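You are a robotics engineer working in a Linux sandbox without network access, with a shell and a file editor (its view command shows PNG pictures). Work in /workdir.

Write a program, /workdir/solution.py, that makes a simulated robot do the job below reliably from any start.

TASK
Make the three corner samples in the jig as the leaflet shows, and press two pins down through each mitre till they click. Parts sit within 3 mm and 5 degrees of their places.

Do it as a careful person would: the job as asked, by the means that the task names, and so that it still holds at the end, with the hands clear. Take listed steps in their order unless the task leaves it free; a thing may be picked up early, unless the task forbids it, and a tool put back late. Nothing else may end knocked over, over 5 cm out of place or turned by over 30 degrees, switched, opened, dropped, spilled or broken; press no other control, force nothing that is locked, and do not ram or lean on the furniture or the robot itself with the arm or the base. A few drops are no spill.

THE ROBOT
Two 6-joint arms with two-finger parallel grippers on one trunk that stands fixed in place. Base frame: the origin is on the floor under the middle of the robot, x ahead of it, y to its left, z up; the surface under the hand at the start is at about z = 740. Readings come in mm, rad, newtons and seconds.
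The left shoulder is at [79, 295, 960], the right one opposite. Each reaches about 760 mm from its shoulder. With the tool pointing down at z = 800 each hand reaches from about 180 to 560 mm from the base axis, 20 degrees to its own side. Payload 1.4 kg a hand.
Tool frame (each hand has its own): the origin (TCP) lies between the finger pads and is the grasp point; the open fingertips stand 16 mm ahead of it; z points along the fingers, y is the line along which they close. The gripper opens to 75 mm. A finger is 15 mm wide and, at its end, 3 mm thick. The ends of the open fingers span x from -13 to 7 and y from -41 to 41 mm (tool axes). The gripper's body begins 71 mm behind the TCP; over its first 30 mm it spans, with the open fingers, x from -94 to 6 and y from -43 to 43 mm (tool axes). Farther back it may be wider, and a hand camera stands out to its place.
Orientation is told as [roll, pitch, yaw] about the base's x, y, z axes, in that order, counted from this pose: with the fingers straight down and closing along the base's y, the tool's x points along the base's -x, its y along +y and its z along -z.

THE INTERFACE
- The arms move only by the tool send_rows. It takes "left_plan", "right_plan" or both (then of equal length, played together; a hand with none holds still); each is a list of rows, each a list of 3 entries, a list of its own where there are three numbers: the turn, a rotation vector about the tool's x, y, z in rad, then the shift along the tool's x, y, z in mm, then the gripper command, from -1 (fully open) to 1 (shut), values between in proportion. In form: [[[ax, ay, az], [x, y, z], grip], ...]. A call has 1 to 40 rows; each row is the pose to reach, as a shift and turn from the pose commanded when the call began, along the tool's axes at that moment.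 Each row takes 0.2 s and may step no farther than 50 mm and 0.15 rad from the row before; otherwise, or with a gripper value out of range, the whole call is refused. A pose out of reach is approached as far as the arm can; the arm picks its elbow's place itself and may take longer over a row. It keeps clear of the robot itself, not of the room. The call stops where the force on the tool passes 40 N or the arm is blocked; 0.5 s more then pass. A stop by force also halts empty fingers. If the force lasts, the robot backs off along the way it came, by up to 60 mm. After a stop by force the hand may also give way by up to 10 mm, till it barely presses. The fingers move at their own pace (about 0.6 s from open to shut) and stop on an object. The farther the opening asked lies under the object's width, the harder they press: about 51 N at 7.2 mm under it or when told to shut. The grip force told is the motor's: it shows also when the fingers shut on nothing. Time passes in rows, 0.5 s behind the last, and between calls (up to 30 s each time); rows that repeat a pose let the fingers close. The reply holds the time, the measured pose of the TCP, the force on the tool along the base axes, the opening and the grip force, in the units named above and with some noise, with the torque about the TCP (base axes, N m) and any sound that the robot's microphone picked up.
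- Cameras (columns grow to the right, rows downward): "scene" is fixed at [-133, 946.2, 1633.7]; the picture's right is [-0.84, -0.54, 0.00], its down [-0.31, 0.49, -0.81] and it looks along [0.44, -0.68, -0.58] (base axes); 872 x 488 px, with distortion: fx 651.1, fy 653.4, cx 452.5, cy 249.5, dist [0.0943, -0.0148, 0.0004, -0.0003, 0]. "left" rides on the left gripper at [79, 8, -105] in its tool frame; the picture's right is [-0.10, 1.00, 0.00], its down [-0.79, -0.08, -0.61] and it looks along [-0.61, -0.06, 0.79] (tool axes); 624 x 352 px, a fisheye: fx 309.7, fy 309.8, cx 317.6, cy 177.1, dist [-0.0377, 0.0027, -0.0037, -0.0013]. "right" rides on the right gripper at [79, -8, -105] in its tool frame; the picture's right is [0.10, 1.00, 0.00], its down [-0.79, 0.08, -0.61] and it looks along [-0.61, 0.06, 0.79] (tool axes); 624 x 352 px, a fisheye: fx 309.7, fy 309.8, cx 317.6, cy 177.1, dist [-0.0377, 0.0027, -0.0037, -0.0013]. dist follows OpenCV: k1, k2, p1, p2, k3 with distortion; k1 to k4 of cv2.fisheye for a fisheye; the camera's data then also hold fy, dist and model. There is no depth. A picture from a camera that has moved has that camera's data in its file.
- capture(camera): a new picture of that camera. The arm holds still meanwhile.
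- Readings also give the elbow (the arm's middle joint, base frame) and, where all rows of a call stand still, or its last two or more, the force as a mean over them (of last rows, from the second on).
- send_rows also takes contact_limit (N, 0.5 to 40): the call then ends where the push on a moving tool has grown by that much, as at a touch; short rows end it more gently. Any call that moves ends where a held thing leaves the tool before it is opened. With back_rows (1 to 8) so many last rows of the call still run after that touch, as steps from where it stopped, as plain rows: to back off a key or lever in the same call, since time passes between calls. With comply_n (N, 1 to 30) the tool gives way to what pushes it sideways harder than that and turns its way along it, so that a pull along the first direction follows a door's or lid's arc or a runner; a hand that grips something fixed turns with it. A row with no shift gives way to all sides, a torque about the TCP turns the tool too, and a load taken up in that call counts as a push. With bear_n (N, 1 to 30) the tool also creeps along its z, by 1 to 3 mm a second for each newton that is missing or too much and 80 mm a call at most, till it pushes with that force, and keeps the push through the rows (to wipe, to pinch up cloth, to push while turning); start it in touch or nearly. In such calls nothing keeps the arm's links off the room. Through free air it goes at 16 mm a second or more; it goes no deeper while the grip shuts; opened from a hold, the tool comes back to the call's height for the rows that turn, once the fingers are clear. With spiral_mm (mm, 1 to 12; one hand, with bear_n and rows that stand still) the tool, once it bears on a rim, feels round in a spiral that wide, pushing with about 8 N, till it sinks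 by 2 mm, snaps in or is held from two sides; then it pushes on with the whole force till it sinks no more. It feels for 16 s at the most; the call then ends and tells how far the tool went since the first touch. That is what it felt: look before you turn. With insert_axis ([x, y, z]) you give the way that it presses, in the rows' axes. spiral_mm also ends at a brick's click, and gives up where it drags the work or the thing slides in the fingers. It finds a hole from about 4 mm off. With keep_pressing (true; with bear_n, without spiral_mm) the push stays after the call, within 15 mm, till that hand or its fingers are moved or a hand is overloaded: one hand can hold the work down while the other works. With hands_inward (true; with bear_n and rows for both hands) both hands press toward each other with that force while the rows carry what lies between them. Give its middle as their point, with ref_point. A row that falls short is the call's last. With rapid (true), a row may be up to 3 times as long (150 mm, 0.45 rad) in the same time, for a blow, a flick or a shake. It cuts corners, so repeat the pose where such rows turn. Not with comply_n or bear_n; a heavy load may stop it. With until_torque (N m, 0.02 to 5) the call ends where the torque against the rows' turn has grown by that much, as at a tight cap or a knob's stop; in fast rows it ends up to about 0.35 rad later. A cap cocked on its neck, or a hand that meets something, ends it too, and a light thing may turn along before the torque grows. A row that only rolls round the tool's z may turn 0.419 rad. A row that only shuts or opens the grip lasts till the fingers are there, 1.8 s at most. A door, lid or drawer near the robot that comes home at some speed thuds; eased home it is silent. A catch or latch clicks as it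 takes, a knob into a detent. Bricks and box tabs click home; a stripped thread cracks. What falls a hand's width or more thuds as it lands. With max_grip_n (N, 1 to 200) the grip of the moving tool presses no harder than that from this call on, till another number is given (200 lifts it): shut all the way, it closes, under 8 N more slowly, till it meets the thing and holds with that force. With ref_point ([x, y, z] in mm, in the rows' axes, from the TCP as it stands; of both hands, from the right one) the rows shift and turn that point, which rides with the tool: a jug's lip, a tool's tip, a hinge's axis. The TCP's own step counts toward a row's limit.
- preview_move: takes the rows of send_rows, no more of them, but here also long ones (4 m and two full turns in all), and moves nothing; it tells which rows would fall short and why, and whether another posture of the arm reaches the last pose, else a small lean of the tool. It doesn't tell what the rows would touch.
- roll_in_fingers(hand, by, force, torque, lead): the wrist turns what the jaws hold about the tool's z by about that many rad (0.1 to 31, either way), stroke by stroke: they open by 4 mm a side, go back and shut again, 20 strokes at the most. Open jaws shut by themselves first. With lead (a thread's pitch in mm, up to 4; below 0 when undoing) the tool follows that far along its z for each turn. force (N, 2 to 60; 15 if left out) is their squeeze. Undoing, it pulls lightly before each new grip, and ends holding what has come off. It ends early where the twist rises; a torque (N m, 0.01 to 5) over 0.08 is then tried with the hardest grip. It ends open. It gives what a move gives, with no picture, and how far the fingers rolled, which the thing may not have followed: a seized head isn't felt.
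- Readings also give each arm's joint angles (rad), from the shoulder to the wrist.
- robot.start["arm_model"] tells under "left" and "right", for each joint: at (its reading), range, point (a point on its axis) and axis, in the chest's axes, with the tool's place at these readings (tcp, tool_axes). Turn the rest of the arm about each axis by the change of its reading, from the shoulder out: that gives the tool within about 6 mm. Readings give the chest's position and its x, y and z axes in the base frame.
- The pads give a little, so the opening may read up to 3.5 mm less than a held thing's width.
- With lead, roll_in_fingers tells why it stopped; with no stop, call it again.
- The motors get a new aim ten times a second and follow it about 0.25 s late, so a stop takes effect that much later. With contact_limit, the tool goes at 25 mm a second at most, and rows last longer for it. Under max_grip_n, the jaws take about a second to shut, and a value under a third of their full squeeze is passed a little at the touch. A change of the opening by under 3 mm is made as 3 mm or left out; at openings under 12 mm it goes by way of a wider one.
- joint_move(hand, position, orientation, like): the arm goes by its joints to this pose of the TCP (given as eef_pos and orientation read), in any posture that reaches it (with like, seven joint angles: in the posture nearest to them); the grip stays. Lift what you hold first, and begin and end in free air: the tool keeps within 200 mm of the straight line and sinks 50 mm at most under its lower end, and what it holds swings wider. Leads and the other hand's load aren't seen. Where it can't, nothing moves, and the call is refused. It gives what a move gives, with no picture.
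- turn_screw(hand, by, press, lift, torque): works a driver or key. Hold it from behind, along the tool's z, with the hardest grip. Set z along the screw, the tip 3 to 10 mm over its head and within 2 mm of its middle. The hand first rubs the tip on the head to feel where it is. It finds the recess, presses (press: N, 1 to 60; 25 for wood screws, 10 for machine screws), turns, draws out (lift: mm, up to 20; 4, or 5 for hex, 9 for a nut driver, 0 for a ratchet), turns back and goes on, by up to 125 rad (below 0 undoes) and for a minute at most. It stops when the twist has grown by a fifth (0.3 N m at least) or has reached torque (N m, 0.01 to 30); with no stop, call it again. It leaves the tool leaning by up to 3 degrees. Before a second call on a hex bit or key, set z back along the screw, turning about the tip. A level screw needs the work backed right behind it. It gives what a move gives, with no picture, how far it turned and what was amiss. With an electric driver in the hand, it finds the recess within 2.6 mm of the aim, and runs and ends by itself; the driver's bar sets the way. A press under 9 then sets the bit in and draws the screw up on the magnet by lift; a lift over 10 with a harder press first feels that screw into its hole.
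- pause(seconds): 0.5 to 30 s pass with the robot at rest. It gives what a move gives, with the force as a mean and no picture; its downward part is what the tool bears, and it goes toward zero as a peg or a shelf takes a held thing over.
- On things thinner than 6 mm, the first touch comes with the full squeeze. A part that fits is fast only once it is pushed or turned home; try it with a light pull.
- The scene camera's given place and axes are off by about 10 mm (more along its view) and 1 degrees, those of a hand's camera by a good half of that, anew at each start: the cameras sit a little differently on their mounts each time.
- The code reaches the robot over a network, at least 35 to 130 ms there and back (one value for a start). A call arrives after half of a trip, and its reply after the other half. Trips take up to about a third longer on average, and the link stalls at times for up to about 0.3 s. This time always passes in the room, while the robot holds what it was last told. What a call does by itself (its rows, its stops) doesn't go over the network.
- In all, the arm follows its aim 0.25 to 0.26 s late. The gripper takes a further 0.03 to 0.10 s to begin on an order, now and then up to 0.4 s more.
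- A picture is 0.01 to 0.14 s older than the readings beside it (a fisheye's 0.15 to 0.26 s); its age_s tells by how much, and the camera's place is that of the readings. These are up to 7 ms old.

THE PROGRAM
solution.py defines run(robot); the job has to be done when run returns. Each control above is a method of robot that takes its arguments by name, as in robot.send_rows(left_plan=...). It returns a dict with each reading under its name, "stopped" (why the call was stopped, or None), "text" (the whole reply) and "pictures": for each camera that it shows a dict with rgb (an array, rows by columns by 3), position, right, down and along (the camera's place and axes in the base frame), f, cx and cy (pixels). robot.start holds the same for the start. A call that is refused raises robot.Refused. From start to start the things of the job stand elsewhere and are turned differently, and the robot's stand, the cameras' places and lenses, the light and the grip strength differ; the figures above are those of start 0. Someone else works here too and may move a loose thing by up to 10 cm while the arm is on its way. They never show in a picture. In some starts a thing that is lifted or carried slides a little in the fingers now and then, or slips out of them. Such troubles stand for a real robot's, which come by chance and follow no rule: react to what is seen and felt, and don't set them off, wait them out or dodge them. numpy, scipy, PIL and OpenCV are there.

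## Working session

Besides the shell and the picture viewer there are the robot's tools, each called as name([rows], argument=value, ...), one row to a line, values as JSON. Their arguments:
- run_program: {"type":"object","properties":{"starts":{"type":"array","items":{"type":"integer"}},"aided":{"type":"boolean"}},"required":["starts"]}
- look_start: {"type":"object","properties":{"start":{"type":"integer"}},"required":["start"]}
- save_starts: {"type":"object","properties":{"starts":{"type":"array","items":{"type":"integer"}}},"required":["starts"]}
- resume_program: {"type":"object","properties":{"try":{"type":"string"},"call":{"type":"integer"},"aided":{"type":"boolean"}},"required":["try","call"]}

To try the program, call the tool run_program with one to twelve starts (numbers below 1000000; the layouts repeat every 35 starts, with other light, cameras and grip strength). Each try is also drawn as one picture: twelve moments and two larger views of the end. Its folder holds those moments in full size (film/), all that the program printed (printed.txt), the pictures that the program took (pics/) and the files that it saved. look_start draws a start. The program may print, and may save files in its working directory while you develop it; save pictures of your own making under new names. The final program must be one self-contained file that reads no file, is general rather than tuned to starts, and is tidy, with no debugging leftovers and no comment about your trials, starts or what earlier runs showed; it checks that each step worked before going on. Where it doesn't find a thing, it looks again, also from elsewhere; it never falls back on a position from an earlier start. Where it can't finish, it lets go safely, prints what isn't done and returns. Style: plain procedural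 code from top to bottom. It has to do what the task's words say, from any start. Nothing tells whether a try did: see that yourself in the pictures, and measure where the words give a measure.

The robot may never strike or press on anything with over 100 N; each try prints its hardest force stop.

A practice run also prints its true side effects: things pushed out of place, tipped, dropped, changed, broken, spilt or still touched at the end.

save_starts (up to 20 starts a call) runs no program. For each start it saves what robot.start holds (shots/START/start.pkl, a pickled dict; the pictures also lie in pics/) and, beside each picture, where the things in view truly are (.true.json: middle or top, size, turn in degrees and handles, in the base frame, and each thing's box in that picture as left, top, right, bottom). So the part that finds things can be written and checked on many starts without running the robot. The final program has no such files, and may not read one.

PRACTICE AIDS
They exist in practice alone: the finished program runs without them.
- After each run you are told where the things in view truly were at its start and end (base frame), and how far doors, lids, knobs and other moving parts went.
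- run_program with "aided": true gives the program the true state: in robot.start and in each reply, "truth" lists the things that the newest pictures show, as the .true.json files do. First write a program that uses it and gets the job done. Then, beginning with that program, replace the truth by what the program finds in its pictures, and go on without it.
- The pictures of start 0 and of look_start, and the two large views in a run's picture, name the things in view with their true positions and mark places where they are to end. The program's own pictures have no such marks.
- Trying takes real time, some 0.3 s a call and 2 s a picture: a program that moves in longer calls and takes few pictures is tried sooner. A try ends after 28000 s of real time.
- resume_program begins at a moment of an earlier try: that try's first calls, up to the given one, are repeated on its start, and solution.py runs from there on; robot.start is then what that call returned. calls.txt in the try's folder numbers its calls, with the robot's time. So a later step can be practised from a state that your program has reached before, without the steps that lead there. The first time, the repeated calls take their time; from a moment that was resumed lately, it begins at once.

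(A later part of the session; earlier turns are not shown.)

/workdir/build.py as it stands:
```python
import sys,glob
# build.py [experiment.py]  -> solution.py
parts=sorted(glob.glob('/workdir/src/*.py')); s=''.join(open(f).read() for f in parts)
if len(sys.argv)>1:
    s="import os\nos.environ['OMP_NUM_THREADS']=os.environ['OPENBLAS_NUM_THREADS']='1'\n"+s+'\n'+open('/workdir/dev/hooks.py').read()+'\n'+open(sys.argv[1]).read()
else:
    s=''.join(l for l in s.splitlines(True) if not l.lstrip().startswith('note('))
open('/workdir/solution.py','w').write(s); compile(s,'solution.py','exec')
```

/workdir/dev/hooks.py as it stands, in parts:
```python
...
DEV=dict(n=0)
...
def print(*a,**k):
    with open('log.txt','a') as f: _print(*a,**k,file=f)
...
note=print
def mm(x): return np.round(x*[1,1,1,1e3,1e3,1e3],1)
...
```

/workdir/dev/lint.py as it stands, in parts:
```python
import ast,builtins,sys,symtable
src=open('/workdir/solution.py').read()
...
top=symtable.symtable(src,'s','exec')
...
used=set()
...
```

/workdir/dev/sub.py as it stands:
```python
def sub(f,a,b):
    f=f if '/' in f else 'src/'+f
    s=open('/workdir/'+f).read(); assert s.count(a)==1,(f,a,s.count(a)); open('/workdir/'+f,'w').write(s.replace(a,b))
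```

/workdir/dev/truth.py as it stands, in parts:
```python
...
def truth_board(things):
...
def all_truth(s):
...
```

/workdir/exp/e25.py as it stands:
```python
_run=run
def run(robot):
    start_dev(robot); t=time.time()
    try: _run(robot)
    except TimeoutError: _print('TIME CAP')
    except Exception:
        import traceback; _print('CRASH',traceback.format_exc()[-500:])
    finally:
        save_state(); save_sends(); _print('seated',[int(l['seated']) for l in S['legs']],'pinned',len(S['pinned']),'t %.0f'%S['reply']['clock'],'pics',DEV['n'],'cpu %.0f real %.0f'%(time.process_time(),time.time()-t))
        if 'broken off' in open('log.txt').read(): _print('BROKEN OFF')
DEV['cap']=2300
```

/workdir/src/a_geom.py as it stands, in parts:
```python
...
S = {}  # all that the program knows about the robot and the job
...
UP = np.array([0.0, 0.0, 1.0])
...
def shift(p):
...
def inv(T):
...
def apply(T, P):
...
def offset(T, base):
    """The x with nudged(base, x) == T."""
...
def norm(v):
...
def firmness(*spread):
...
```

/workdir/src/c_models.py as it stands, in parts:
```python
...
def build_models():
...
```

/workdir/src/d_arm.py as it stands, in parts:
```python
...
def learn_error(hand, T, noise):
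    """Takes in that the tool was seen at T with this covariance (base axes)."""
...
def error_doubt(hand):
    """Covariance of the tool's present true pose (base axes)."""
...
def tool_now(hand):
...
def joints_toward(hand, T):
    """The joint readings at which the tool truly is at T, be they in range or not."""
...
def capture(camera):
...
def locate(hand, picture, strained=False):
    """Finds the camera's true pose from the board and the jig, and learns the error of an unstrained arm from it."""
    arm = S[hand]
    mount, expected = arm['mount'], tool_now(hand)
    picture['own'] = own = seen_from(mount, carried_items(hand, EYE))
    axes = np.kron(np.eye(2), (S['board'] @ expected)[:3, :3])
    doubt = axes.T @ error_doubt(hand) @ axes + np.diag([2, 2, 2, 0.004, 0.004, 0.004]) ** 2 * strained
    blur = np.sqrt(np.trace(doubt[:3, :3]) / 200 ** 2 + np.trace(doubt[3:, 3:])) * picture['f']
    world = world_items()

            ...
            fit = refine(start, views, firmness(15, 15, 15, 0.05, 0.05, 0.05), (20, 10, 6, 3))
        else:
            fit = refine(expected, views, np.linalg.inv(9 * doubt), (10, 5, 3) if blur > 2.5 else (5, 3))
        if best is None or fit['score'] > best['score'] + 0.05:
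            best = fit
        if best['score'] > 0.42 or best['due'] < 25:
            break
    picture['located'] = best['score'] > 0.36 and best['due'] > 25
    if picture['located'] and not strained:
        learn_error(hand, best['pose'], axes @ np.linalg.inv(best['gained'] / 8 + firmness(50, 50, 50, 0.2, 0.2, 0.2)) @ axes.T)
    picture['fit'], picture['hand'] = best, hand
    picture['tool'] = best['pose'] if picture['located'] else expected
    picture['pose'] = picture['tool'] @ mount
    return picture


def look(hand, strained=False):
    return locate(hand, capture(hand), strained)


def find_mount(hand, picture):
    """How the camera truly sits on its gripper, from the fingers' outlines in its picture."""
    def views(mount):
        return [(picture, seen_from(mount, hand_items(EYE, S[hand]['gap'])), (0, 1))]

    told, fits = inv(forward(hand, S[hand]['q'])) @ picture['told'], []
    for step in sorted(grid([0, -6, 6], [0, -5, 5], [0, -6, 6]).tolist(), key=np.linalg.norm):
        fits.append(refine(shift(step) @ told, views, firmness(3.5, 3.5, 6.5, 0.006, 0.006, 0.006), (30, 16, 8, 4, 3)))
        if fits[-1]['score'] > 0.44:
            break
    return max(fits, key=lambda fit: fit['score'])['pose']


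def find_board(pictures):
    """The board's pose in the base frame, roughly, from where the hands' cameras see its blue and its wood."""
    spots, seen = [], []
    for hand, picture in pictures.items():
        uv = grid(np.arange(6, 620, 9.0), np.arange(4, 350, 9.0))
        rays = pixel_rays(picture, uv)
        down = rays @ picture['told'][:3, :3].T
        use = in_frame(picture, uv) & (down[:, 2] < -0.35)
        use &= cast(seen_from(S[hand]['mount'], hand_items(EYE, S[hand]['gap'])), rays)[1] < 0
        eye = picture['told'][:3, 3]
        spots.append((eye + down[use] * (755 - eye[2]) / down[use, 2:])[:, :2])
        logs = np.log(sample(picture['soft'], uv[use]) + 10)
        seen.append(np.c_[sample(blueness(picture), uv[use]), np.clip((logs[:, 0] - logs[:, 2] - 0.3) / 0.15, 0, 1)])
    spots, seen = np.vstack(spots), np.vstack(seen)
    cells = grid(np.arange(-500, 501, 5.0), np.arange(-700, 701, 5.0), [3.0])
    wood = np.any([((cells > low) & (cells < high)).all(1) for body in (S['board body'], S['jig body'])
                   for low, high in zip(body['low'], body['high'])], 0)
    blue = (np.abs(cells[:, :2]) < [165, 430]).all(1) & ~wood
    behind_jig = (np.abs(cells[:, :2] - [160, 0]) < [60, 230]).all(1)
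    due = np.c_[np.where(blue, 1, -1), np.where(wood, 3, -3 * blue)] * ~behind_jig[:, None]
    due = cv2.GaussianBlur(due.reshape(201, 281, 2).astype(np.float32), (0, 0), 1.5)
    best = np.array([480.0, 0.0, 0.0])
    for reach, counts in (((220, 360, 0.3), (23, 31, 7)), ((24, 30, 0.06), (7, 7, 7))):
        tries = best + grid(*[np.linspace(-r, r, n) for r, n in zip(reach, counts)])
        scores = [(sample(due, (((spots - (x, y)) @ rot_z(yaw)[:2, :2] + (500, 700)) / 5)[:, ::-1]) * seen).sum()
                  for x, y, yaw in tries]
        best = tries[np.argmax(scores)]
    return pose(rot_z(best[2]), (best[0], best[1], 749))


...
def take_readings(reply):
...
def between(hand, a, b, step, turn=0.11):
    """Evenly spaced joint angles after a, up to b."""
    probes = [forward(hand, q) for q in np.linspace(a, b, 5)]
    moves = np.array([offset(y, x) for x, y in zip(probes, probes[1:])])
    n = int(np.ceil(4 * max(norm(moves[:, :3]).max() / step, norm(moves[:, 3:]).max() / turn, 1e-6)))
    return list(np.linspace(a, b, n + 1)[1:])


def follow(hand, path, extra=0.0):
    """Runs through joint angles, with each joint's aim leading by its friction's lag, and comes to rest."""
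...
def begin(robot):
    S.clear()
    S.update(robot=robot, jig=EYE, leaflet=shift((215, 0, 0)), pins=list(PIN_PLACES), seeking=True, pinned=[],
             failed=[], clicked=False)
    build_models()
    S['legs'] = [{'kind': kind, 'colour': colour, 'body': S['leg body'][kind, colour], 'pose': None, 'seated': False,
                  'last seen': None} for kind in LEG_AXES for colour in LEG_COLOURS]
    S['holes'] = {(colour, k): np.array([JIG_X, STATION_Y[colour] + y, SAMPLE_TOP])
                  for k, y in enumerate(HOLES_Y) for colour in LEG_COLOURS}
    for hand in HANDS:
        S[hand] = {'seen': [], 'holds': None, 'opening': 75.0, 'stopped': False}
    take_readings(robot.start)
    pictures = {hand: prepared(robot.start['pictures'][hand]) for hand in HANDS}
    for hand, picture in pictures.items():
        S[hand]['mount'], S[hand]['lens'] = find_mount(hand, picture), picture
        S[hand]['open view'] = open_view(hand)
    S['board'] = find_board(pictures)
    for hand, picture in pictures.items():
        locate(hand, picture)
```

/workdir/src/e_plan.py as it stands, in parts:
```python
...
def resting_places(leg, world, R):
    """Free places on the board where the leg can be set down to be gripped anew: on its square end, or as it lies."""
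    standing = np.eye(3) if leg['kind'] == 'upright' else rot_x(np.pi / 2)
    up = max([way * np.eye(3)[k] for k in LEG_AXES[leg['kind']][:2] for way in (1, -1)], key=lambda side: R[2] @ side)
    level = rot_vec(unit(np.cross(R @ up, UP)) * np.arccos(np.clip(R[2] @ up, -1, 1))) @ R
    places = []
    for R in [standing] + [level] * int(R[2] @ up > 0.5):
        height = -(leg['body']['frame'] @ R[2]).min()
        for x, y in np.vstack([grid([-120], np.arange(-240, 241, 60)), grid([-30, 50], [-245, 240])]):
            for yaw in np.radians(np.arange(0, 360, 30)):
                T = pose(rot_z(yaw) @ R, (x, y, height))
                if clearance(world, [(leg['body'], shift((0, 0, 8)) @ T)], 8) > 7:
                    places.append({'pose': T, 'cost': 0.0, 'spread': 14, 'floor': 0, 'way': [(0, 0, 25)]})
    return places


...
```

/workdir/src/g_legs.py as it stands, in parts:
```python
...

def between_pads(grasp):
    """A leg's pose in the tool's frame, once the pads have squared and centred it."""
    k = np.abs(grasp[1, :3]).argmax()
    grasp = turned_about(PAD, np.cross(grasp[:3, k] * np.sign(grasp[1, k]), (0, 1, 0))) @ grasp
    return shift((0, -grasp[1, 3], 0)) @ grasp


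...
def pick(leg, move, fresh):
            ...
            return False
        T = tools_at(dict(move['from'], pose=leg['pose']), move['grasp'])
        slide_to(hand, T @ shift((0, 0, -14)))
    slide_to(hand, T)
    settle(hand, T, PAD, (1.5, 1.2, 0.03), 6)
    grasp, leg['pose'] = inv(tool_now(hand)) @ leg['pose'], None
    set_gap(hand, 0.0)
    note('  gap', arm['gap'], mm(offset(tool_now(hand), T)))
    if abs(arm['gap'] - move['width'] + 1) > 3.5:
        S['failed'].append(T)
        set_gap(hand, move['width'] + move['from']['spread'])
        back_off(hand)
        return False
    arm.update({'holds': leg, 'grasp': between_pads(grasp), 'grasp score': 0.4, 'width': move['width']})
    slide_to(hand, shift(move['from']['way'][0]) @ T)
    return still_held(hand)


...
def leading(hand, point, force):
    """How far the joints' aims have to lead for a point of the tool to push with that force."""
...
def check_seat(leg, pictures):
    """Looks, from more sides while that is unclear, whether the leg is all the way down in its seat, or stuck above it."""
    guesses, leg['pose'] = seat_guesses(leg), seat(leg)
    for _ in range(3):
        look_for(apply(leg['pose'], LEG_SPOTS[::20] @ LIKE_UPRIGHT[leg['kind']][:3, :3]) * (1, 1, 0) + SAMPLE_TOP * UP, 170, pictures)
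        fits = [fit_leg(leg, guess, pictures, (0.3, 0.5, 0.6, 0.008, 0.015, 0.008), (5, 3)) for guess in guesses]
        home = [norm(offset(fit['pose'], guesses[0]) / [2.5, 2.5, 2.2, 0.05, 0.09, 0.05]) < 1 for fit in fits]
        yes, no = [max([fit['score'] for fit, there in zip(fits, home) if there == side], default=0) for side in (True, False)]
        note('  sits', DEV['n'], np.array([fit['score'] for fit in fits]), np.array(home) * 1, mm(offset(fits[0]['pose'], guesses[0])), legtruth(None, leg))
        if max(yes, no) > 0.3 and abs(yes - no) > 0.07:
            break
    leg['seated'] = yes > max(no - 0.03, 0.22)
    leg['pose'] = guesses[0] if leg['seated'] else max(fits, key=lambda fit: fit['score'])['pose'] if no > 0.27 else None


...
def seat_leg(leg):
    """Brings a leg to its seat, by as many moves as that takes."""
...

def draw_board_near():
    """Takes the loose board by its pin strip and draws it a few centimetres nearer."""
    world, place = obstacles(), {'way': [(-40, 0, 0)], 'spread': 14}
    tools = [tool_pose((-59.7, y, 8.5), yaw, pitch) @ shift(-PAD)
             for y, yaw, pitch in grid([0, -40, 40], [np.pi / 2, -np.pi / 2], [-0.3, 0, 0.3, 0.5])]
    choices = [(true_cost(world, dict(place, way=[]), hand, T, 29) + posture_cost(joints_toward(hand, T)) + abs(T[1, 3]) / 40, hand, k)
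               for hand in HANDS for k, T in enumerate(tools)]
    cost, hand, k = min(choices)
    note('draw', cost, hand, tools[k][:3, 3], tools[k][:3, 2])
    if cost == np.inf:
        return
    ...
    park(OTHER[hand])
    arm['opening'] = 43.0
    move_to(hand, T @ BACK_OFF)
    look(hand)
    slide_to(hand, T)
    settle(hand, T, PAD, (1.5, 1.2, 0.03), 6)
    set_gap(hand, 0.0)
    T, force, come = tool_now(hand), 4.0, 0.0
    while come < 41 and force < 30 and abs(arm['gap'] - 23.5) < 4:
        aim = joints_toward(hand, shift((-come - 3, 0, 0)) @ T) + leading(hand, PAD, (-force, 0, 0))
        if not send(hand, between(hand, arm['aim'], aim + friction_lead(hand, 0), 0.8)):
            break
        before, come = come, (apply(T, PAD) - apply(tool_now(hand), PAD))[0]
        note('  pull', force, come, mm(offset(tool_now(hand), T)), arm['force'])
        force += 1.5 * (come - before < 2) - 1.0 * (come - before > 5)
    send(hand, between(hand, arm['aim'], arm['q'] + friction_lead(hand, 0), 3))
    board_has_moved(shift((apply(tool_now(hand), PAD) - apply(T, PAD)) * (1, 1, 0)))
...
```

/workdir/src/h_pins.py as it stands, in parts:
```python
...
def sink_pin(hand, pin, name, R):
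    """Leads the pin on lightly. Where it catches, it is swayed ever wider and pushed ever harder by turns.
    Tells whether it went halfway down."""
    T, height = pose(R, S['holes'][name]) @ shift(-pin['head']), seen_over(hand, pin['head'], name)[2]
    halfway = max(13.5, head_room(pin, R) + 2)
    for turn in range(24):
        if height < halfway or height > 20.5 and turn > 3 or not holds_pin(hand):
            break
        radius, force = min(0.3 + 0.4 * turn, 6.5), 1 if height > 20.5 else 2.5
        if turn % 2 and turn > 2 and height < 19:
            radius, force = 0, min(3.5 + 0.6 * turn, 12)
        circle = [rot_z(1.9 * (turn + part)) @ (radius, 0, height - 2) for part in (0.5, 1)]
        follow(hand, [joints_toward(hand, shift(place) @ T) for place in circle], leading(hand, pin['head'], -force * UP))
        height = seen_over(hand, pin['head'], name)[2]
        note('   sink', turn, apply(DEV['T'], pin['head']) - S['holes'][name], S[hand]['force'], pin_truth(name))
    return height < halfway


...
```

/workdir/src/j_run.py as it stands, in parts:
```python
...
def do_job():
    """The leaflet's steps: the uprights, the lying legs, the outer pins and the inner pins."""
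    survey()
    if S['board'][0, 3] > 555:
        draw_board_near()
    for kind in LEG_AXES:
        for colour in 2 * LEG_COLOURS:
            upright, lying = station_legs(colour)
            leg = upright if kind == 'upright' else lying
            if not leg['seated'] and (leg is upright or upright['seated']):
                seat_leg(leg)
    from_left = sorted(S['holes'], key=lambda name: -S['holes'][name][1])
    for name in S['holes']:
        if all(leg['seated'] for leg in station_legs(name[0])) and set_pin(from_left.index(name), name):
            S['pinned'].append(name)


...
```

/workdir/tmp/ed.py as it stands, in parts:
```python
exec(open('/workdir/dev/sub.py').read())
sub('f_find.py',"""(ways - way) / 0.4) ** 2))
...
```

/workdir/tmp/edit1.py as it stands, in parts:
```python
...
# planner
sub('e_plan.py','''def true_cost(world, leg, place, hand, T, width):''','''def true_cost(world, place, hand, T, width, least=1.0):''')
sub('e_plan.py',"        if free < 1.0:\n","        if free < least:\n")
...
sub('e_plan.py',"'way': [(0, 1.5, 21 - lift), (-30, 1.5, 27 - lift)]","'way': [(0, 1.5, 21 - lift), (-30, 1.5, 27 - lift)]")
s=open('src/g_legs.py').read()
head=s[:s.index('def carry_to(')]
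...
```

```bash
cd /workdir; sed -n 290,377p src/i_loose.py; sed -n 1,76p src/f_find.py; sed -n 310,350p src/f_find.py; cat dev/off.py; cat lg; ls runs/04[5-8]* | head -60
```

```text
    note('   swung', DEV['n'], loose_truth(None, tool, pin))
    ease(hand)
    slide_to(hand, shift((4 * side, 0, 20)) @ tool_now(hand), 5)
    return True


def recover_pin(hand, place, y, pitch):
    """Finds a pin that was lost over a place and takes it up by its head. Gives it in the tool's frame, or None."""
    moved = missed = False
    for _ in range(8):
        found = find_pin(hand, place)
        grip = found and plan_pin_grip(hand, found, -5 if moved else 6 * (missed or not found['sure']))
        note('  fallen', found and (found['head'], found['shank']), grip and (grip['along'], grip['pad'], grip['turn'][:, 2], grip['turn'][:, 1]))
        if grip is None:
            return None
        park(OTHER[hand])
        pin, moved = grip_fallen_pin(hand, found, grip), grip['along'] > 1
        if moved:
            move_to(hand, shift(20 * UP) @ grip['open place'])
            look(hand)
            slide_to(hand, grip['open place'], 5)
            set_gap(hand, 12.0)
            slide_to(hand, shift(20 * UP) @ tool_now(hand))
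        elif holds_pin(hand):
            stand_pin(hand, pin, y, pitch)
            if holds_pin(hand):
                doubt_pin(pin, 1.5, 1.5, 4)
                return pin
        place, missed = apply(tool_at(hand, S[hand]['shut at']), HEAD_IN_HAND), not moved
    return None


def retake_pin(hand, name, y, yaw, pitch):
    """Takes up the pin that the hand has just lost, be it in its hole or fallen. Gives it in the tool's frame, or None."""
    place = apply(tool_at(hand, S[hand]['shut at']), HEAD_IN_HAND)
    note('  PIN LOST', place, extra())
    pin = norm(place - S['holes'][name] - 15 * UP) < 20 and take_pin(hand, S['holes'][name] + 16 * UP, yaw, pitch, (0,))
    if pin:
        doubt_pin(pin, 1.5, 2, 3)
    return pin or recover_pin(hand, place, y, pitch)


def ready_pin(hand, pin, name, y, pick_yaw, yaw, pitch):
    """Measures the held pin; if it has shifted in the fingers, it is stood up as needed and its tip is felt.
    Gives the tool's turn for setting it in its hole, or None if it is held too badly for that."""
    for attempt in range(5):
        seen = inspect_pin(hand, pin, y, pick_yaw)
        if not holds_pin(hand) or pin['shifted'] and not seen:
            return None
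        R = upright_turn(hand, pin, name, yaw, pitch)
        lean = np.arccos(min((R @ unit(pin['head'] - pin['tip']))[2], 1))
        note('   ready', seen, pin['shifted'], pin['head'], pin['tip'], 'lean %.2f room %.1f' % (lean, head_room(pin, R)), held_truth(pin))
        if lean > 0.17 and attempt < 3 and stand_pin(hand, pin, y, pitch):
            doubt_pin(pin, 1.5, 1.5, 4)
        elif lean > 0.35 or head_room(pin, R) > 12:
            return None
        elif pin['shifted']:
            feel_tip(hand, pin, name, R)
        else:
            return R
    return None


def set_pin(k, name):
    """Brings a pin from the strip through a hole. Tells whether it clicked home."""
    plan = plan_pin(k, name)
    note('pin', name, plan and (plan[0], np.round(plan[1:], 2)), 't %.0f' % S['reply']['clock'], DEV.update(hole=name) or '')
    if plan is None:
        return False
    hand, pitch, pick_yaw, yaw = plan
    park(OTHER[hand])
    y, S['drift'], deadline = PIN_PLACES[k][1], rot_z(yaw) @ (0.45, 0, 0), S['reply']['clock'] + PIN_PATIENCE
    pin, S['pins'][k], S['clicked'] = take_pin(hand, S['pins'][k], pick_yaw, pitch, (0, 1, 2)), None, False
    for aside in PIN_SEARCH:
        pin = pin if pin and holds_pin(hand) else retake_pin(hand, name, y, yaw, pitch)
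        if not pin:
            return False
        R = ready_pin(hand, pin, name, y, pick_yaw, yaw, pitch)
        if R is None and holds_pin(hand):
            lay_down_pin(hand, pin, y, pick_yaw, pitch)
        height = None if R is None else enter_hole(hand, pin, name, R, rot_z(yaw) @ (*aside, 0))
        if height is not None and drive_pin(hand, name, height + 1, yaw, pitch):
            return True
        if S['reply']['clock'] > deadline:
            break
    if holds_pin(hand):
        lay_down_pin(hand, pin, y, pick_yaw, pitch)
    return False


# ---------------------------------------------------------------- choosing views

TABLE_SPOTS = grid(np.arange(-200, 241, 40), np.arange(-460, 501, 40), [10])
JIG_BOX = np.array([[JIG_X - 18, -185, 0], [JIG_X + 18, 185, CHANNEL_RIM]])


def viewpoints(hand):
    """Postures high over the table from which the hand may look: joint angles, and the camera's poses."""
    turns = [tool_pose((0, 0, 0), *turn) for turn in grid(np.arange(-1.5, 1.6, 0.5), [-0.7, -0.35, 0, 0.35])]
    places = grid(np.arange(-330, 101, 60), np.arange(-40, 501, 90) * SIDE[hand], [170, 240, 310])
    tools = (np.array([shift(place) for place in places])[:, None] @ turns).reshape(-1, 4, 4)
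    q, cameras = inverse(hand, S['board'] @ tools), tools @ S[hand]['mount']
    ahead = np.minimum((S['board'] @ tools)[:, 0, 3], (S['board'] @ cameras)[:, 0, 3])
    keep = (joint_margins(q).min(1) > 0.2) & (posture_cost(q) < 0.8) & (ahead > 190)
    return q[keep], cameras[keep]


def sight(hand, cameras, spots, near):
    """How well each camera pose shows each spot, from 0 to 1, and the ways from the spots to the cameras."""
    arm = S[hand]
    ways = cameras[:, None, :3, 3] - spots + 1e-6
    uv = project(arm['lens'], -ways @ cameras[:, :3, :3])
    walls = (JIG_BOX[:, None, None] - spots) / ways
    hidden = np.maximum(walls.min(0).max(2), 0) < walls.max(0).min(2)
    return sample(arm['open view'], uv / 4) * ~hidden * np.minimum(near / norm(ways), 1) ** 2, unit(ways)


def open_view(hand):
    """A small map of the picture: 1 where the open hand leaves the view free, fading to 0 at the borders."""
    arm = S[hand]
    uv = grid(np.arange(0, 352, 4.0), np.arange(0, 624, 4.0))[:, ::-1]
    own = cast(seen_from(arm['mount'], hand_items(EYE, 75)), pixel_rays(arm['lens'], uv))[1] >= 0
    free = (in_frame(arm['lens'], uv) & ~own).reshape(88, 156).astype(np.uint8)
    free[-1] = 0
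    return np.minimum(cv2.distanceTransform(free, cv2.DIST_L2, 3) / 7, 1)


def look_for(spots, near, pictures, views=None):
    """Takes the picture that adds most to what the pictures so far show of the spots, from high up or from given views."""
    choices = []
    for hand, (q, cameras) in (views or {hand: viewpoints(hand) for hand in HANDS}).items():
        gain, ways = sight(hand, cameras, spots, near)
        gain /= np.sqrt(gain.mean(0) + 0.02)
        for picture in pictures:
            had, way = sight(picture['hand'], picture['pose'][None], spots, near)
            gain *= (1 - 0.55 * had) * (1 - np.minimum(2.5 * had, 0.9) * np.exp(-(norm(ways - way) / 0.4) ** 2))
            same = (norm(cameras[:, :3, 3] - picture['pose'][:3, 3]) < 45) & (cameras[:, :3, 2] @ picture['pose'][:3, 2] > 0.975)
            gain[same] *= 0.1
        marks = sight(hand, cameras, grid([-100, 0], np.arange(-300, 301, 100), [10]), 330)[0].sum(1)
        gain = gain.sum(1) * np.minimum(0.3 + marks / 4, 1) / (1 + 0.05 * norm(q - S[hand]['q']))
        choices.append((gain.max(), hand, q[gain.argmax()]))
    _, hand, q = max(choices)
    park(OTHER[hand])
    rise(hand)
    S[hand]['opening'] = 75.0
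    travel(hand, q)
    pictures.append(look(hand))


# ---------------------------------------------------------------- finding the legs

# A shade is a pixel's lightness, redness and blueness, as logarithms counted from the board's blue: middle and spread.
SHADES = {'blue': ((-0.1, 0, 0), (0.35, 0.04, 0.035)), 'green': ((-0.25, -0.03, -0.27), (0.35, 0.05, 0.045)),
          'wood': ((-0.3, 0.41, -0.49), (0.7, 0.07, 0.08)), 'paper': ((0.4, 0.2, -0.24), (0.2, 0.07, 0.08)),
          'dark': ((-1.3, 0.17, -0.14), (0.4, 0.12, 0.08)), 'grey': ((-0.4, 0.15, -0.15), (0.4, 0.06, 0.06)),
          'red': ((-1.0, 0.6, -0.08), (0.5, 0.2, 0.1)), 'mirrored blue': ((-0.6, 0.08, -0.045), (0.3, 0.035, 0.03)),
          'glint': ((0.2, 0.12, -0.11), (0.25, 0.05, 0.04)), 'sunlit grey': ((0.0, 0.21, -0.22), (0.13, 0.04, 0.04))}
VOXEL = 5.0
VOLUME_LOW, VOLUME_SHAPE = np.array([-220.0, -480.0, -12.0]), (99, 209, 24)
LEG_SPOTS = np.array([(v, w, a) for v in (-6.5, 0, 6.5) for w in (-10, -3, 5, 12.5) for a in np.arange(-47, 50, 8.5)
                      if a < w + 33 and (w > -9 or v == 0)])  # inside an upright leg
LIKE_UPRIGHT = {'upright': EYE, 'lying': pose(rot_z(np.pi) @ rot_x(np.pi / 2))}  # gives either kind the same outline
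RESTS = [(np.eye(3), 50), (rot_x(np.pi / 2), 15), (rot_x(-np.pi / 2), 15), (rot_y(np.pi / 2), 9), (rot_y(-np.pi / 2), 9)]

        clearest[1]['pose'] = at_rest(clearest[2]['pose'])
    return readings


def find_legs(pictures):
    """Finds the missing legs in these pictures and in as many more as that takes."""
    for strictness in (1, 1, 0.7, 0.5, 0.2, 0, 0):
        doubtful = name_legs(leg_readings(pictures, len(missing_legs()) + 3), strictness)
        note(' found', strictness, DEV['n'], 'missing', [(leg['kind'], leg['colour']) for leg in missing_legs()])
        if not missing_legs():
            break
        for reading in doubtful[:len(missing_legs())]:
            for _ in range(2 if reading['best']['score'] > 0.2 else 1):
                look_for(apply(reading['best']['outline'], LEG_SPOTS[::20]), 200, pictures)
        if strictness < 1 or len(doubtful) < len(missing_legs()):
            for _ in range(2):
                look_for(TABLE_SPOTS, 350, pictures)
    S['seeking'] = False


def survey():
    """Looks over the whole table with both hands and finds the six legs."""
    pictures = []
    for hand in HANDS:
        jump(hand, parked(hand))
    for hand in HANDS:
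        for _ in range(6):
            look_for(TABLE_SPOTS[TABLE_SPOTS[:, 1] * SIDE[hand] > -70], 350, pictures, {hand: viewpoints(hand)})
            weigh_pixels(pictures[-1])
    find_leaflet(pictures)
    find_legs(pictures)


def find_again(leg):
    """Looks for a missing leg, first round the place where it was last seen."""
    pictures, spots, S['seeking'] = [], TABLE_SPOTS, True
    if leg['last seen'] is not None:
        spots = spots[np.argsort(norm((spots - leg['last seen'])[:, :2]))[:45]]
    for _ in range(4):
        look_for(spots, 280, pictures)
    find_legs(pictures)
import os
os.environ['OMP_NUM_THREADS']=os.environ['OPENBLAS_NUM_THREADS']='1'
import glob,sys,time,pickle,json
exec(compile(''.join(open(f).read() for f in sorted(glob.glob('/workdir/src/*.py'))),'src','exec')); exec(open('/workdir/dev/truth.py').read())
np.set_printoptions(precision=2,suppress=True,linewidth=200); cv2.setNumThreads(1)
class Fake:
    def __init__(s,n): s.start=pickle.load(open(f'/workdir/shots/{n}/start.pkl','rb'))
def load(run,idx=None):
    """pictures of a run"""
    if 'board body' not in S: build_models()
    S.update(jig=EYE,pins=list(PIN_PLACES),leaflet=shift((215,0,0)),failed=[]); pics=[]
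    for f in sorted(glob.glob(f'/workdir/runs/{run}/c[0-9]*.pkl')):
        if idx is not None and int(f[-7:-4]) not in idx: continue
        d=pickle.load(open(f,'rb')); p=prepared(d['pic']); p['own']=seen_from(d['mount'],hand_items(EYE,d['gap'])); p['tag']=d['tag']; p['n']=int(f[-7:-4]); p['d']=d
        if d['holds']: p['own']+=seen_from(d['mount'],[(S['leg body'][d['holds']],d['grasp'])])
        pics.append(p); S['board']=d['board']
    S['legs']=[{'kind':k,'colour':c,'body':S['leg body'][k,c],'pose':None} for k in LEG_AXES for c in LEG_COLOURS]
    return pics
def layout_truth(s):
    th=all_truth(s%35); return truth_legs(th,truth_board(th)),[t for t in th if 'sample leg' in t['name']]
def draw(p,items,scale=1,colour=(0,255,0)):
    im=cv2.resize((255*(p['rgb'][:,:,::-1]/255.)**0.75).astype(np.uint8),None,fx=scale,fy=scale,interpolation=cv2.INTER_CUBIC)
    its=seen_from(p['pose'],items)
    for b,T in its:
        P=apply(T,b['points']); ok=cast(its+p['own'],unit(P))[0]>norm(P)-0.7
        for u,v in (project(p,P[ok])+0.5)*scale-0.5: cv2.circle(im,(int(round(u)),int(round(v))),0,colour,-1)
    return im
def run_truth(run):
    th=pickle.load(open(f'/workdir/runs/{run}/truth.pkl','rb')); return truth_legs(th,truth_board(th)),[t for t in th if 'sample leg' in t['name']]
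DEV=dict(n=0); note=lambda *a,**k: None
def extra(): return ''
def mm(x): return np.round(x*[1,1,1,1e3,1e3,1e3],1)

def held_truth(*a): return ''
#!/bin/bash
# lg run [grep -v pattern]: compact leg log
sed 's/np.float64//g' /workdir/runs/$1/log.txt | grep -v -E "^ +(grasp|above|free|lean|tip|slid)" | sed -E 's/ +/ /g; s/\[ /[/g' | cut -c1-${2:-170}
runs/045_start351:
c001.pkl
c002.pkl
c003.pkl
c004.pkl
c005.pkl
c006.pkl
c007.pkl
c008.pkl
c009.pkl
c010.pkl
c011.pkl
c012.pkl
c013.pkl
c014.pkl
c015.pkl
c016.pkl
c017.pkl
c018.pkl
c019.pkl
c020.pkl
c021.pkl
c022.pkl
c023.pkl
c024.pkl
c025.pkl
c026.pkl
c027.pkl
c028.pkl
c029.pkl
c030.pkl
c031.pkl
c032.pkl
c033.pkl
c034.pkl
c035.pkl
c036.pkl
c037.pkl
c038.pkl
c039.pkl
c040.pkl
c041.pkl
c042.pkl
c043.pkl
c044.pkl
c045.pkl
c046.pkl
c047.pkl
c048.pkl
calls.txt
film.png
log.txt
printed.txt
solution.py

runs/045_start352:
c001.pkl
c002.pkl
c003.pkl
c004.pkl
```

```bash
cd /workdir; cat exp/e26.py; sed -n 60,100p src/a_geom.py; cat > t150.py <<'E'
exec(open('/workdir/dev/off.py').read())
build_models()
for s in range(35):
    try:
        th=all_truth(s); B=truth_board(th)
    except Exception as e: print(s,'err',e); continue
    out=[]
    for t in th:
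        if 'sample leg' in t['name']:
            p=apply(inv(B),t['centre'])
            if abs(p[0])>160 or abs(p[1])>425: out.append(p.round().astype(int).tolist())
    print(s,B[:3,3].round(),round(np.degrees(np.arctan2(B[1,0],B[0,0])),1),out)
E
python t150.py
```

```text
def run(robot):
    start_dev(robot); begin(robot); hand='right'
    def raw(r): return np.delete(r[hand+'_joint angles'],2)
    for q2 in (0.45,0.6,0.8):
        q=np.array([0.0,0.95-0.5*(q2-0.6),q2,1.0,1.5,0.0])
        for rows in (4,12):
            jump(hand,q+[0,-0.2,0.4,-0.2,0,0])
            follow(hand,list(np.linspace(S[hand]['q'],q,rows+1)[1:])); t0=S['reply']['clock']
            out=[(0,raw(S['reply']))]; zs=[]
            for k in range(8):
                zs.append(robot.capture(camera=hand)['pictures'][hand]['position'][2])
            for k in range(6):
                r=robot.pause(seconds=0.55)
                out.append((r['clock']-t0,raw(r)))
            take_readings(r)
            print('q2',q2,'rows',rows,'cam z',(np.array(zs)-zs[-1]).round(1),'t',np.array([o[0] for o in out]).round(1))
            print('  ',*[np.array([(o[1][j]-q[j])*1e3 for o in out]).round().astype(int) for j in (1,2,3)])
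    _print(open('log.txt').read())

def apply(T, P):
    return np.asarray(P, float) @ T[:3, :3].T + T[:3, 3]


def twist(x):
    return pose(rot_vec(x[3:]), x[:3])


def untwist(T):
    return np.r_[T[:3, 3], vec_of(T[:3, :3])]


def nudged(T, x):
    """T shifted by x[:3] and turned about its own origin by x[3:], both in the outer axes."""
    return pose(rot_vec(x[3:]) @ T[:3, :3], T[:3, 3] + x[:3])


def offset(T, base):
    """The x with nudged(base, x) == T."""
    return np.r_[T[:3, 3] - base[:3, 3], vec_of(T[:3, :3] @ base[:3, :3].T)]


def turned_about(point, w):
    R = rot_vec(w)
    return pose(R, point - R @ point)


def norm(v):
    return np.linalg.norm(v, axis=-1)


def unit(v):
    v = np.asarray(v, float)
    return v / (norm(v)[..., None] + 1e-12)


def grid(*axes):
    return np.stack(np.meshgrid(*axes, indexing='ij'), -1).reshape(-1, len(axes))


0 [480.  68. 749.] 0.0 []
1 [480. -82. 749.] 0.0 [[202, 158, 35]]
2 [430. -82. 749.] 0.0 [[202, 125, 0], [195, -367, 0]]
3 [ 530. -132.  749.] 0.0 []
4 [530.  68. 749.] 0.0 []
5 [430.  68. 749.] 0.0 [[-163, 228, 50]]
6 [530.  18. 749.] 0.0 [[161, 359, 50], [-163, -99, 15]]
7 [480.  18. 749.] 0.0 []
8 [480.  68. 749.] 0.0 []
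9 [480. -82. 749.] 0.0 [[-161, 286, 50], [-176, 166, 41]]
10 [480.  68. 749.] 0.0 []
11 [530. -32. 749.] 0.0 [[165, -375, 15]]
12 [580. -32. 749.] 0.0 []
13 [ 530. -182.  749.] 0.0 [[-175, 350, 41], [-192, -192, 0]]
14 [580.  68. 749.] 0.0 []
15 [380. -32. 749.] 0.0 [[217, -332, 6]]
16 [530.  68. 749.] 0.0 [[-161, 232, 50]]
17 [430. -32. 749.] 0.0 []
18 [530.  18. 749.] 0.0 []
19 [380. -82. 749.] 0.0 []
20 [530. -32. 749.] 0.0 []
21 [ 480. -132.  749.] 0.0 [[91, 487, 9], [204, -328, 0]]
22 [480. -82. 749.] 0.0 []
23 [ 380. -132.  749.] 0.0 [[-186, 259, 41]]
24 [430. -32. 749.] 0.0 [[-161, -267, 15]]
25 [380.  18. 749.] 0.0 [[220, 339, 0]]
26 [430.  18. 749.] 0.0 [[-193, -216, 0]]
27 [430. -32. 749.] 0.0 [[194, -316, 6]]
28 [380.  18. 749.] 0.0 []
29 [530.  68. 749.] 0.0 []
30 [ 430. -132.  749.] 0.0 []
31 [530. -82. 749.] 0.0 [[222, 292, 0], [-121, 502, 5]]
32 [380.  18. 749.] 0.0 []
33 [480. -32. 749.] 0.0 []
34 [530. -32. 749.] 0.0 []
```

```bash
cd /workdir; cat > ed1.py <<'E'
exec(open('/workdir/dev/sub.py').read())
# 1
sub('d_arm.py','''    """Finds the camera's true pose from the board and the jig, and learns the error of an unstrained arm from it."""''',
 '''    """Finds the camera's true pose from the board and the jig."""''')
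sub('d_arm.py','''    if picture['located'] and not strained:
        learn_error(hand, best['pose'], axes @ np.linalg.inv(best['gained'] / 8 + firmness(50, 50, 50, 0.2, 0.2, 0.2)) @ axes.T)
''','''    picture['noise'] = axes @ np.linalg.inv(best['gained'] / 8 + firmness(50, 50, 50, 0.2, 0.2, 0.2)) @ axes.T
''')
sub('d_arm.py','''def look(hand, strained=False):
    return locate(hand, capture(hand), strained)
''','''def look(hand, strained=False):
    """A located picture; the error of an unstrained arm is learned from it. One that shows the hand far from where
    it should be may have caught the arm still swinging, and counts only if the next one bears it out."""
    before = None
    for _ in range(4):
        picture = locate(hand, capture(hand), strained)
        if strained or not picture['located']:
            break
        miss = offset(S['board'] @ picture['tool'], S['board'] @ tool_now(hand))
        borne_out = before is not None and norm(offset(picture['tool'], before) / np.repeat([1.5, 0.006], 3)) < 1
        if borne_out or miss @ np.linalg.solve(error_doubt(hand) + picture['noise'], miss) < 50:
            learn_error(hand, picture['tool'], picture['noise'])
            break
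        note('  SURPRISE', DEV['n'], mm(miss), 'elbow %.2f' % S[hand]['q'][2])
        before = picture['tool']
        take_readings(S['robot'].pause(seconds=0.5))
    return picture
''')
sub('d_arm.py','''    for hand, picture in pictures.items():
        locate(hand, picture)
''','''    for hand, picture in pictures.items():
        if locate(hand, picture)['located']:
            learn_error(hand, picture['tool'], picture['noise'])
''')
# 2
sub('d_arm.py','''    """Evenly spaced joint angles after a, up to b."""''','''    """Evenly spaced joint angles after a, up to b. A nearly straight elbow goes slowly, or it would set the arm swinging."""''')
sub('d_arm.py','''    n = int(np.ceil(4 * max(norm(moves[:, :3]).max() / step, norm(moves[:, 3:]).max() / turn, 1e-6)))
''','''    bend = abs(min(a[2], 0.9) - min(b[2], 0.9))
    n = int(np.ceil(max(4 * norm(moves[:, :3]).max() / step, 4 * norm(moves[:, 3:]).max() / turn, bend / 0.04, 1e-6)))
''')
# 3
sub('e_plan.py','''    """Free places on the board where the leg can be set down to be gripped anew: on its square end, or as it lies."""''',
'''    """Free places on the board where the leg can be set down to be gripped anew: on its square end, as it lies,
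    or as it belongs in the jig."""''')
sub('e_plan.py','''    for R in [standing] + [level] * int(R[2] @ up > 0.5):''','''    for R in [standing] + [level] * int(R[2] @ up > 0.5) + [np.eye(3)] * int(leg['kind'] == 'lying' and up[2] < 1):''')
# 4
sub('g_legs.py','''def between_pads(grasp):
    """A leg's pose in the tool's frame, once the pads have squared and centred it."""''','''def between_pads(grasp, aside):
    """A leg's pose in the tool's frame, once the pads have squared it and centred what lies so far aside of its middle."""''')
sub('g_legs.py','''    return shift((0, -grasp[1, 3], 0)) @ grasp''','''    return shift((0, -grasp[1, 3] - aside * grasp[1, k], 0)) @ grasp''')
sub('g_legs.py','''    if abs(arm['gap'] - move['width'] + 1) > 3.5:''','''    beside_lip = move['width'] > 20 and abs(arm['gap'] - 22.8) < 2
    if abs(arm['gap'] - move['width'] + 1) > 3.5 and not beside_lip:''')
sub('g_legs.py',"between_pads(grasp), 'grasp score'","between_pads(grasp, 3 * beside_lip), 'grasp score'")
# 5
sub('h_pins.py','''    """Leads the pin on lightly. Where it catches, it is swayed ever wider and pushed ever harder by turns.
    Tells whether it went halfway down."""''','''    """Leads the pin on lightly. Where it catches, it is by turns swayed ever wider, pushed ever harder and leaned
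    toward the corner. Tells whether it went halfway down."""''')
sub('h_pins.py','''        follow(hand, [joints_toward(hand, shift(place) @ T) for place in circle], leading(hand, pin['head'], -force * UP))
''','''        if turn % 4 == 0 and turn > 2 and height < 19:
            circle = [(x, min(4 + turn / 4, 7), height - 2) for x in (0.7, -0.7)]
        follow(hand, [joints_toward(hand, shift(place) @ T) for place in circle], leading(hand, pin['head'], -force * UP))
''')
# 6
sub('g_legs.py',"if max(yes, no) > 0.3 and abs(yes - no) > 0.07:","if max(yes, no) > 0.3 and not -0.15 < yes - no < 0.07:")
# 8
sub('g_legs.py','''def draw_board_near():
    """Takes the loose board by its pin strip and draws it a few centimetres nearer."""
''','''def draw_board(length):
    """Takes the loose board by its pin strip and draws it so much nearer."""
''')
sub('g_legs.py',"while come < 41 and","while come < length and")
open('/workdir/src/g_legs.py','a').write('''

def bring_within_reach():
    """Draws the board a little nearer, once, if the jig stands at the end of the arms' reach.
    Unless it is beyond that, this waits till no leg is at the board's front edge."""
    beyond = S['board'][0, 3] - 502
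    in_the_way = any(leg['pose'] is None or leg['pose'][0, 3] < -150 for leg in S['legs'])
    if not S['drawn'] and beyond > (53 if in_the_way else 13):
        S['drawn'] = True
        draw_board(min(beyond, 41))
''')
sub('d_arm.py',"failed=[], clicked=False)","failed=[], clicked=False, drawn=False)")
sub('j_run.py','''    if S['board'][0, 3] > 555:
        draw_board_near()
''','')
sub('j_run.py','''upright['seated']):
                seat_leg(leg)
''','''upright['seated']):
                bring_within_reach()
                seat_leg(leg)
    bring_within_reach()
''')
E
python ed1.py && python build.py exp/e25.py && grep -n "locate(" src/*.py dev/hooks.py; sed -n 140,146p src/f_find.py
```

```text
src/d_arm.py:128:def locate(hand, picture, strained=False):
src/d_arm.py:165:        picture = locate(hand, capture(hand), strained)
src/d_arm.py:381:        if locate(hand, picture)['located']:
dev/hooks.py:6:def locate(hand,picture,strained=False):
dev/hooks.py:7:    t=time.process_time(); e=tool_now(hand); p=_locate(hand,picture,strained); DEV['n']+=1; DEV['T']=p['tool']; x=offset(p['tool'],e)


def on_board(p):
    return (np.abs(p[..., :2]) < (164.5, 429.6)).all(-1)


def best_fill(volume, R, p, height=None):
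```

```bash
cd /workdir; python - <<'E'
exec(open('/workdir/dev/sub.py').read())
sub('e_plan.py',"leg['kind'] == 'lying' and up[2] < 1)","leg['kind'] == 'lying' and R[2, 2] < 0.75)")
E
python build.py && cp solution.py tidy_pre53.py && python dev/lint.py; python build.py exp/e25.py; rm -rf runs/0[0-3]*/c[0-9]*.pkl; du -sh runs; sync
```

```text
9.7G	runs
```

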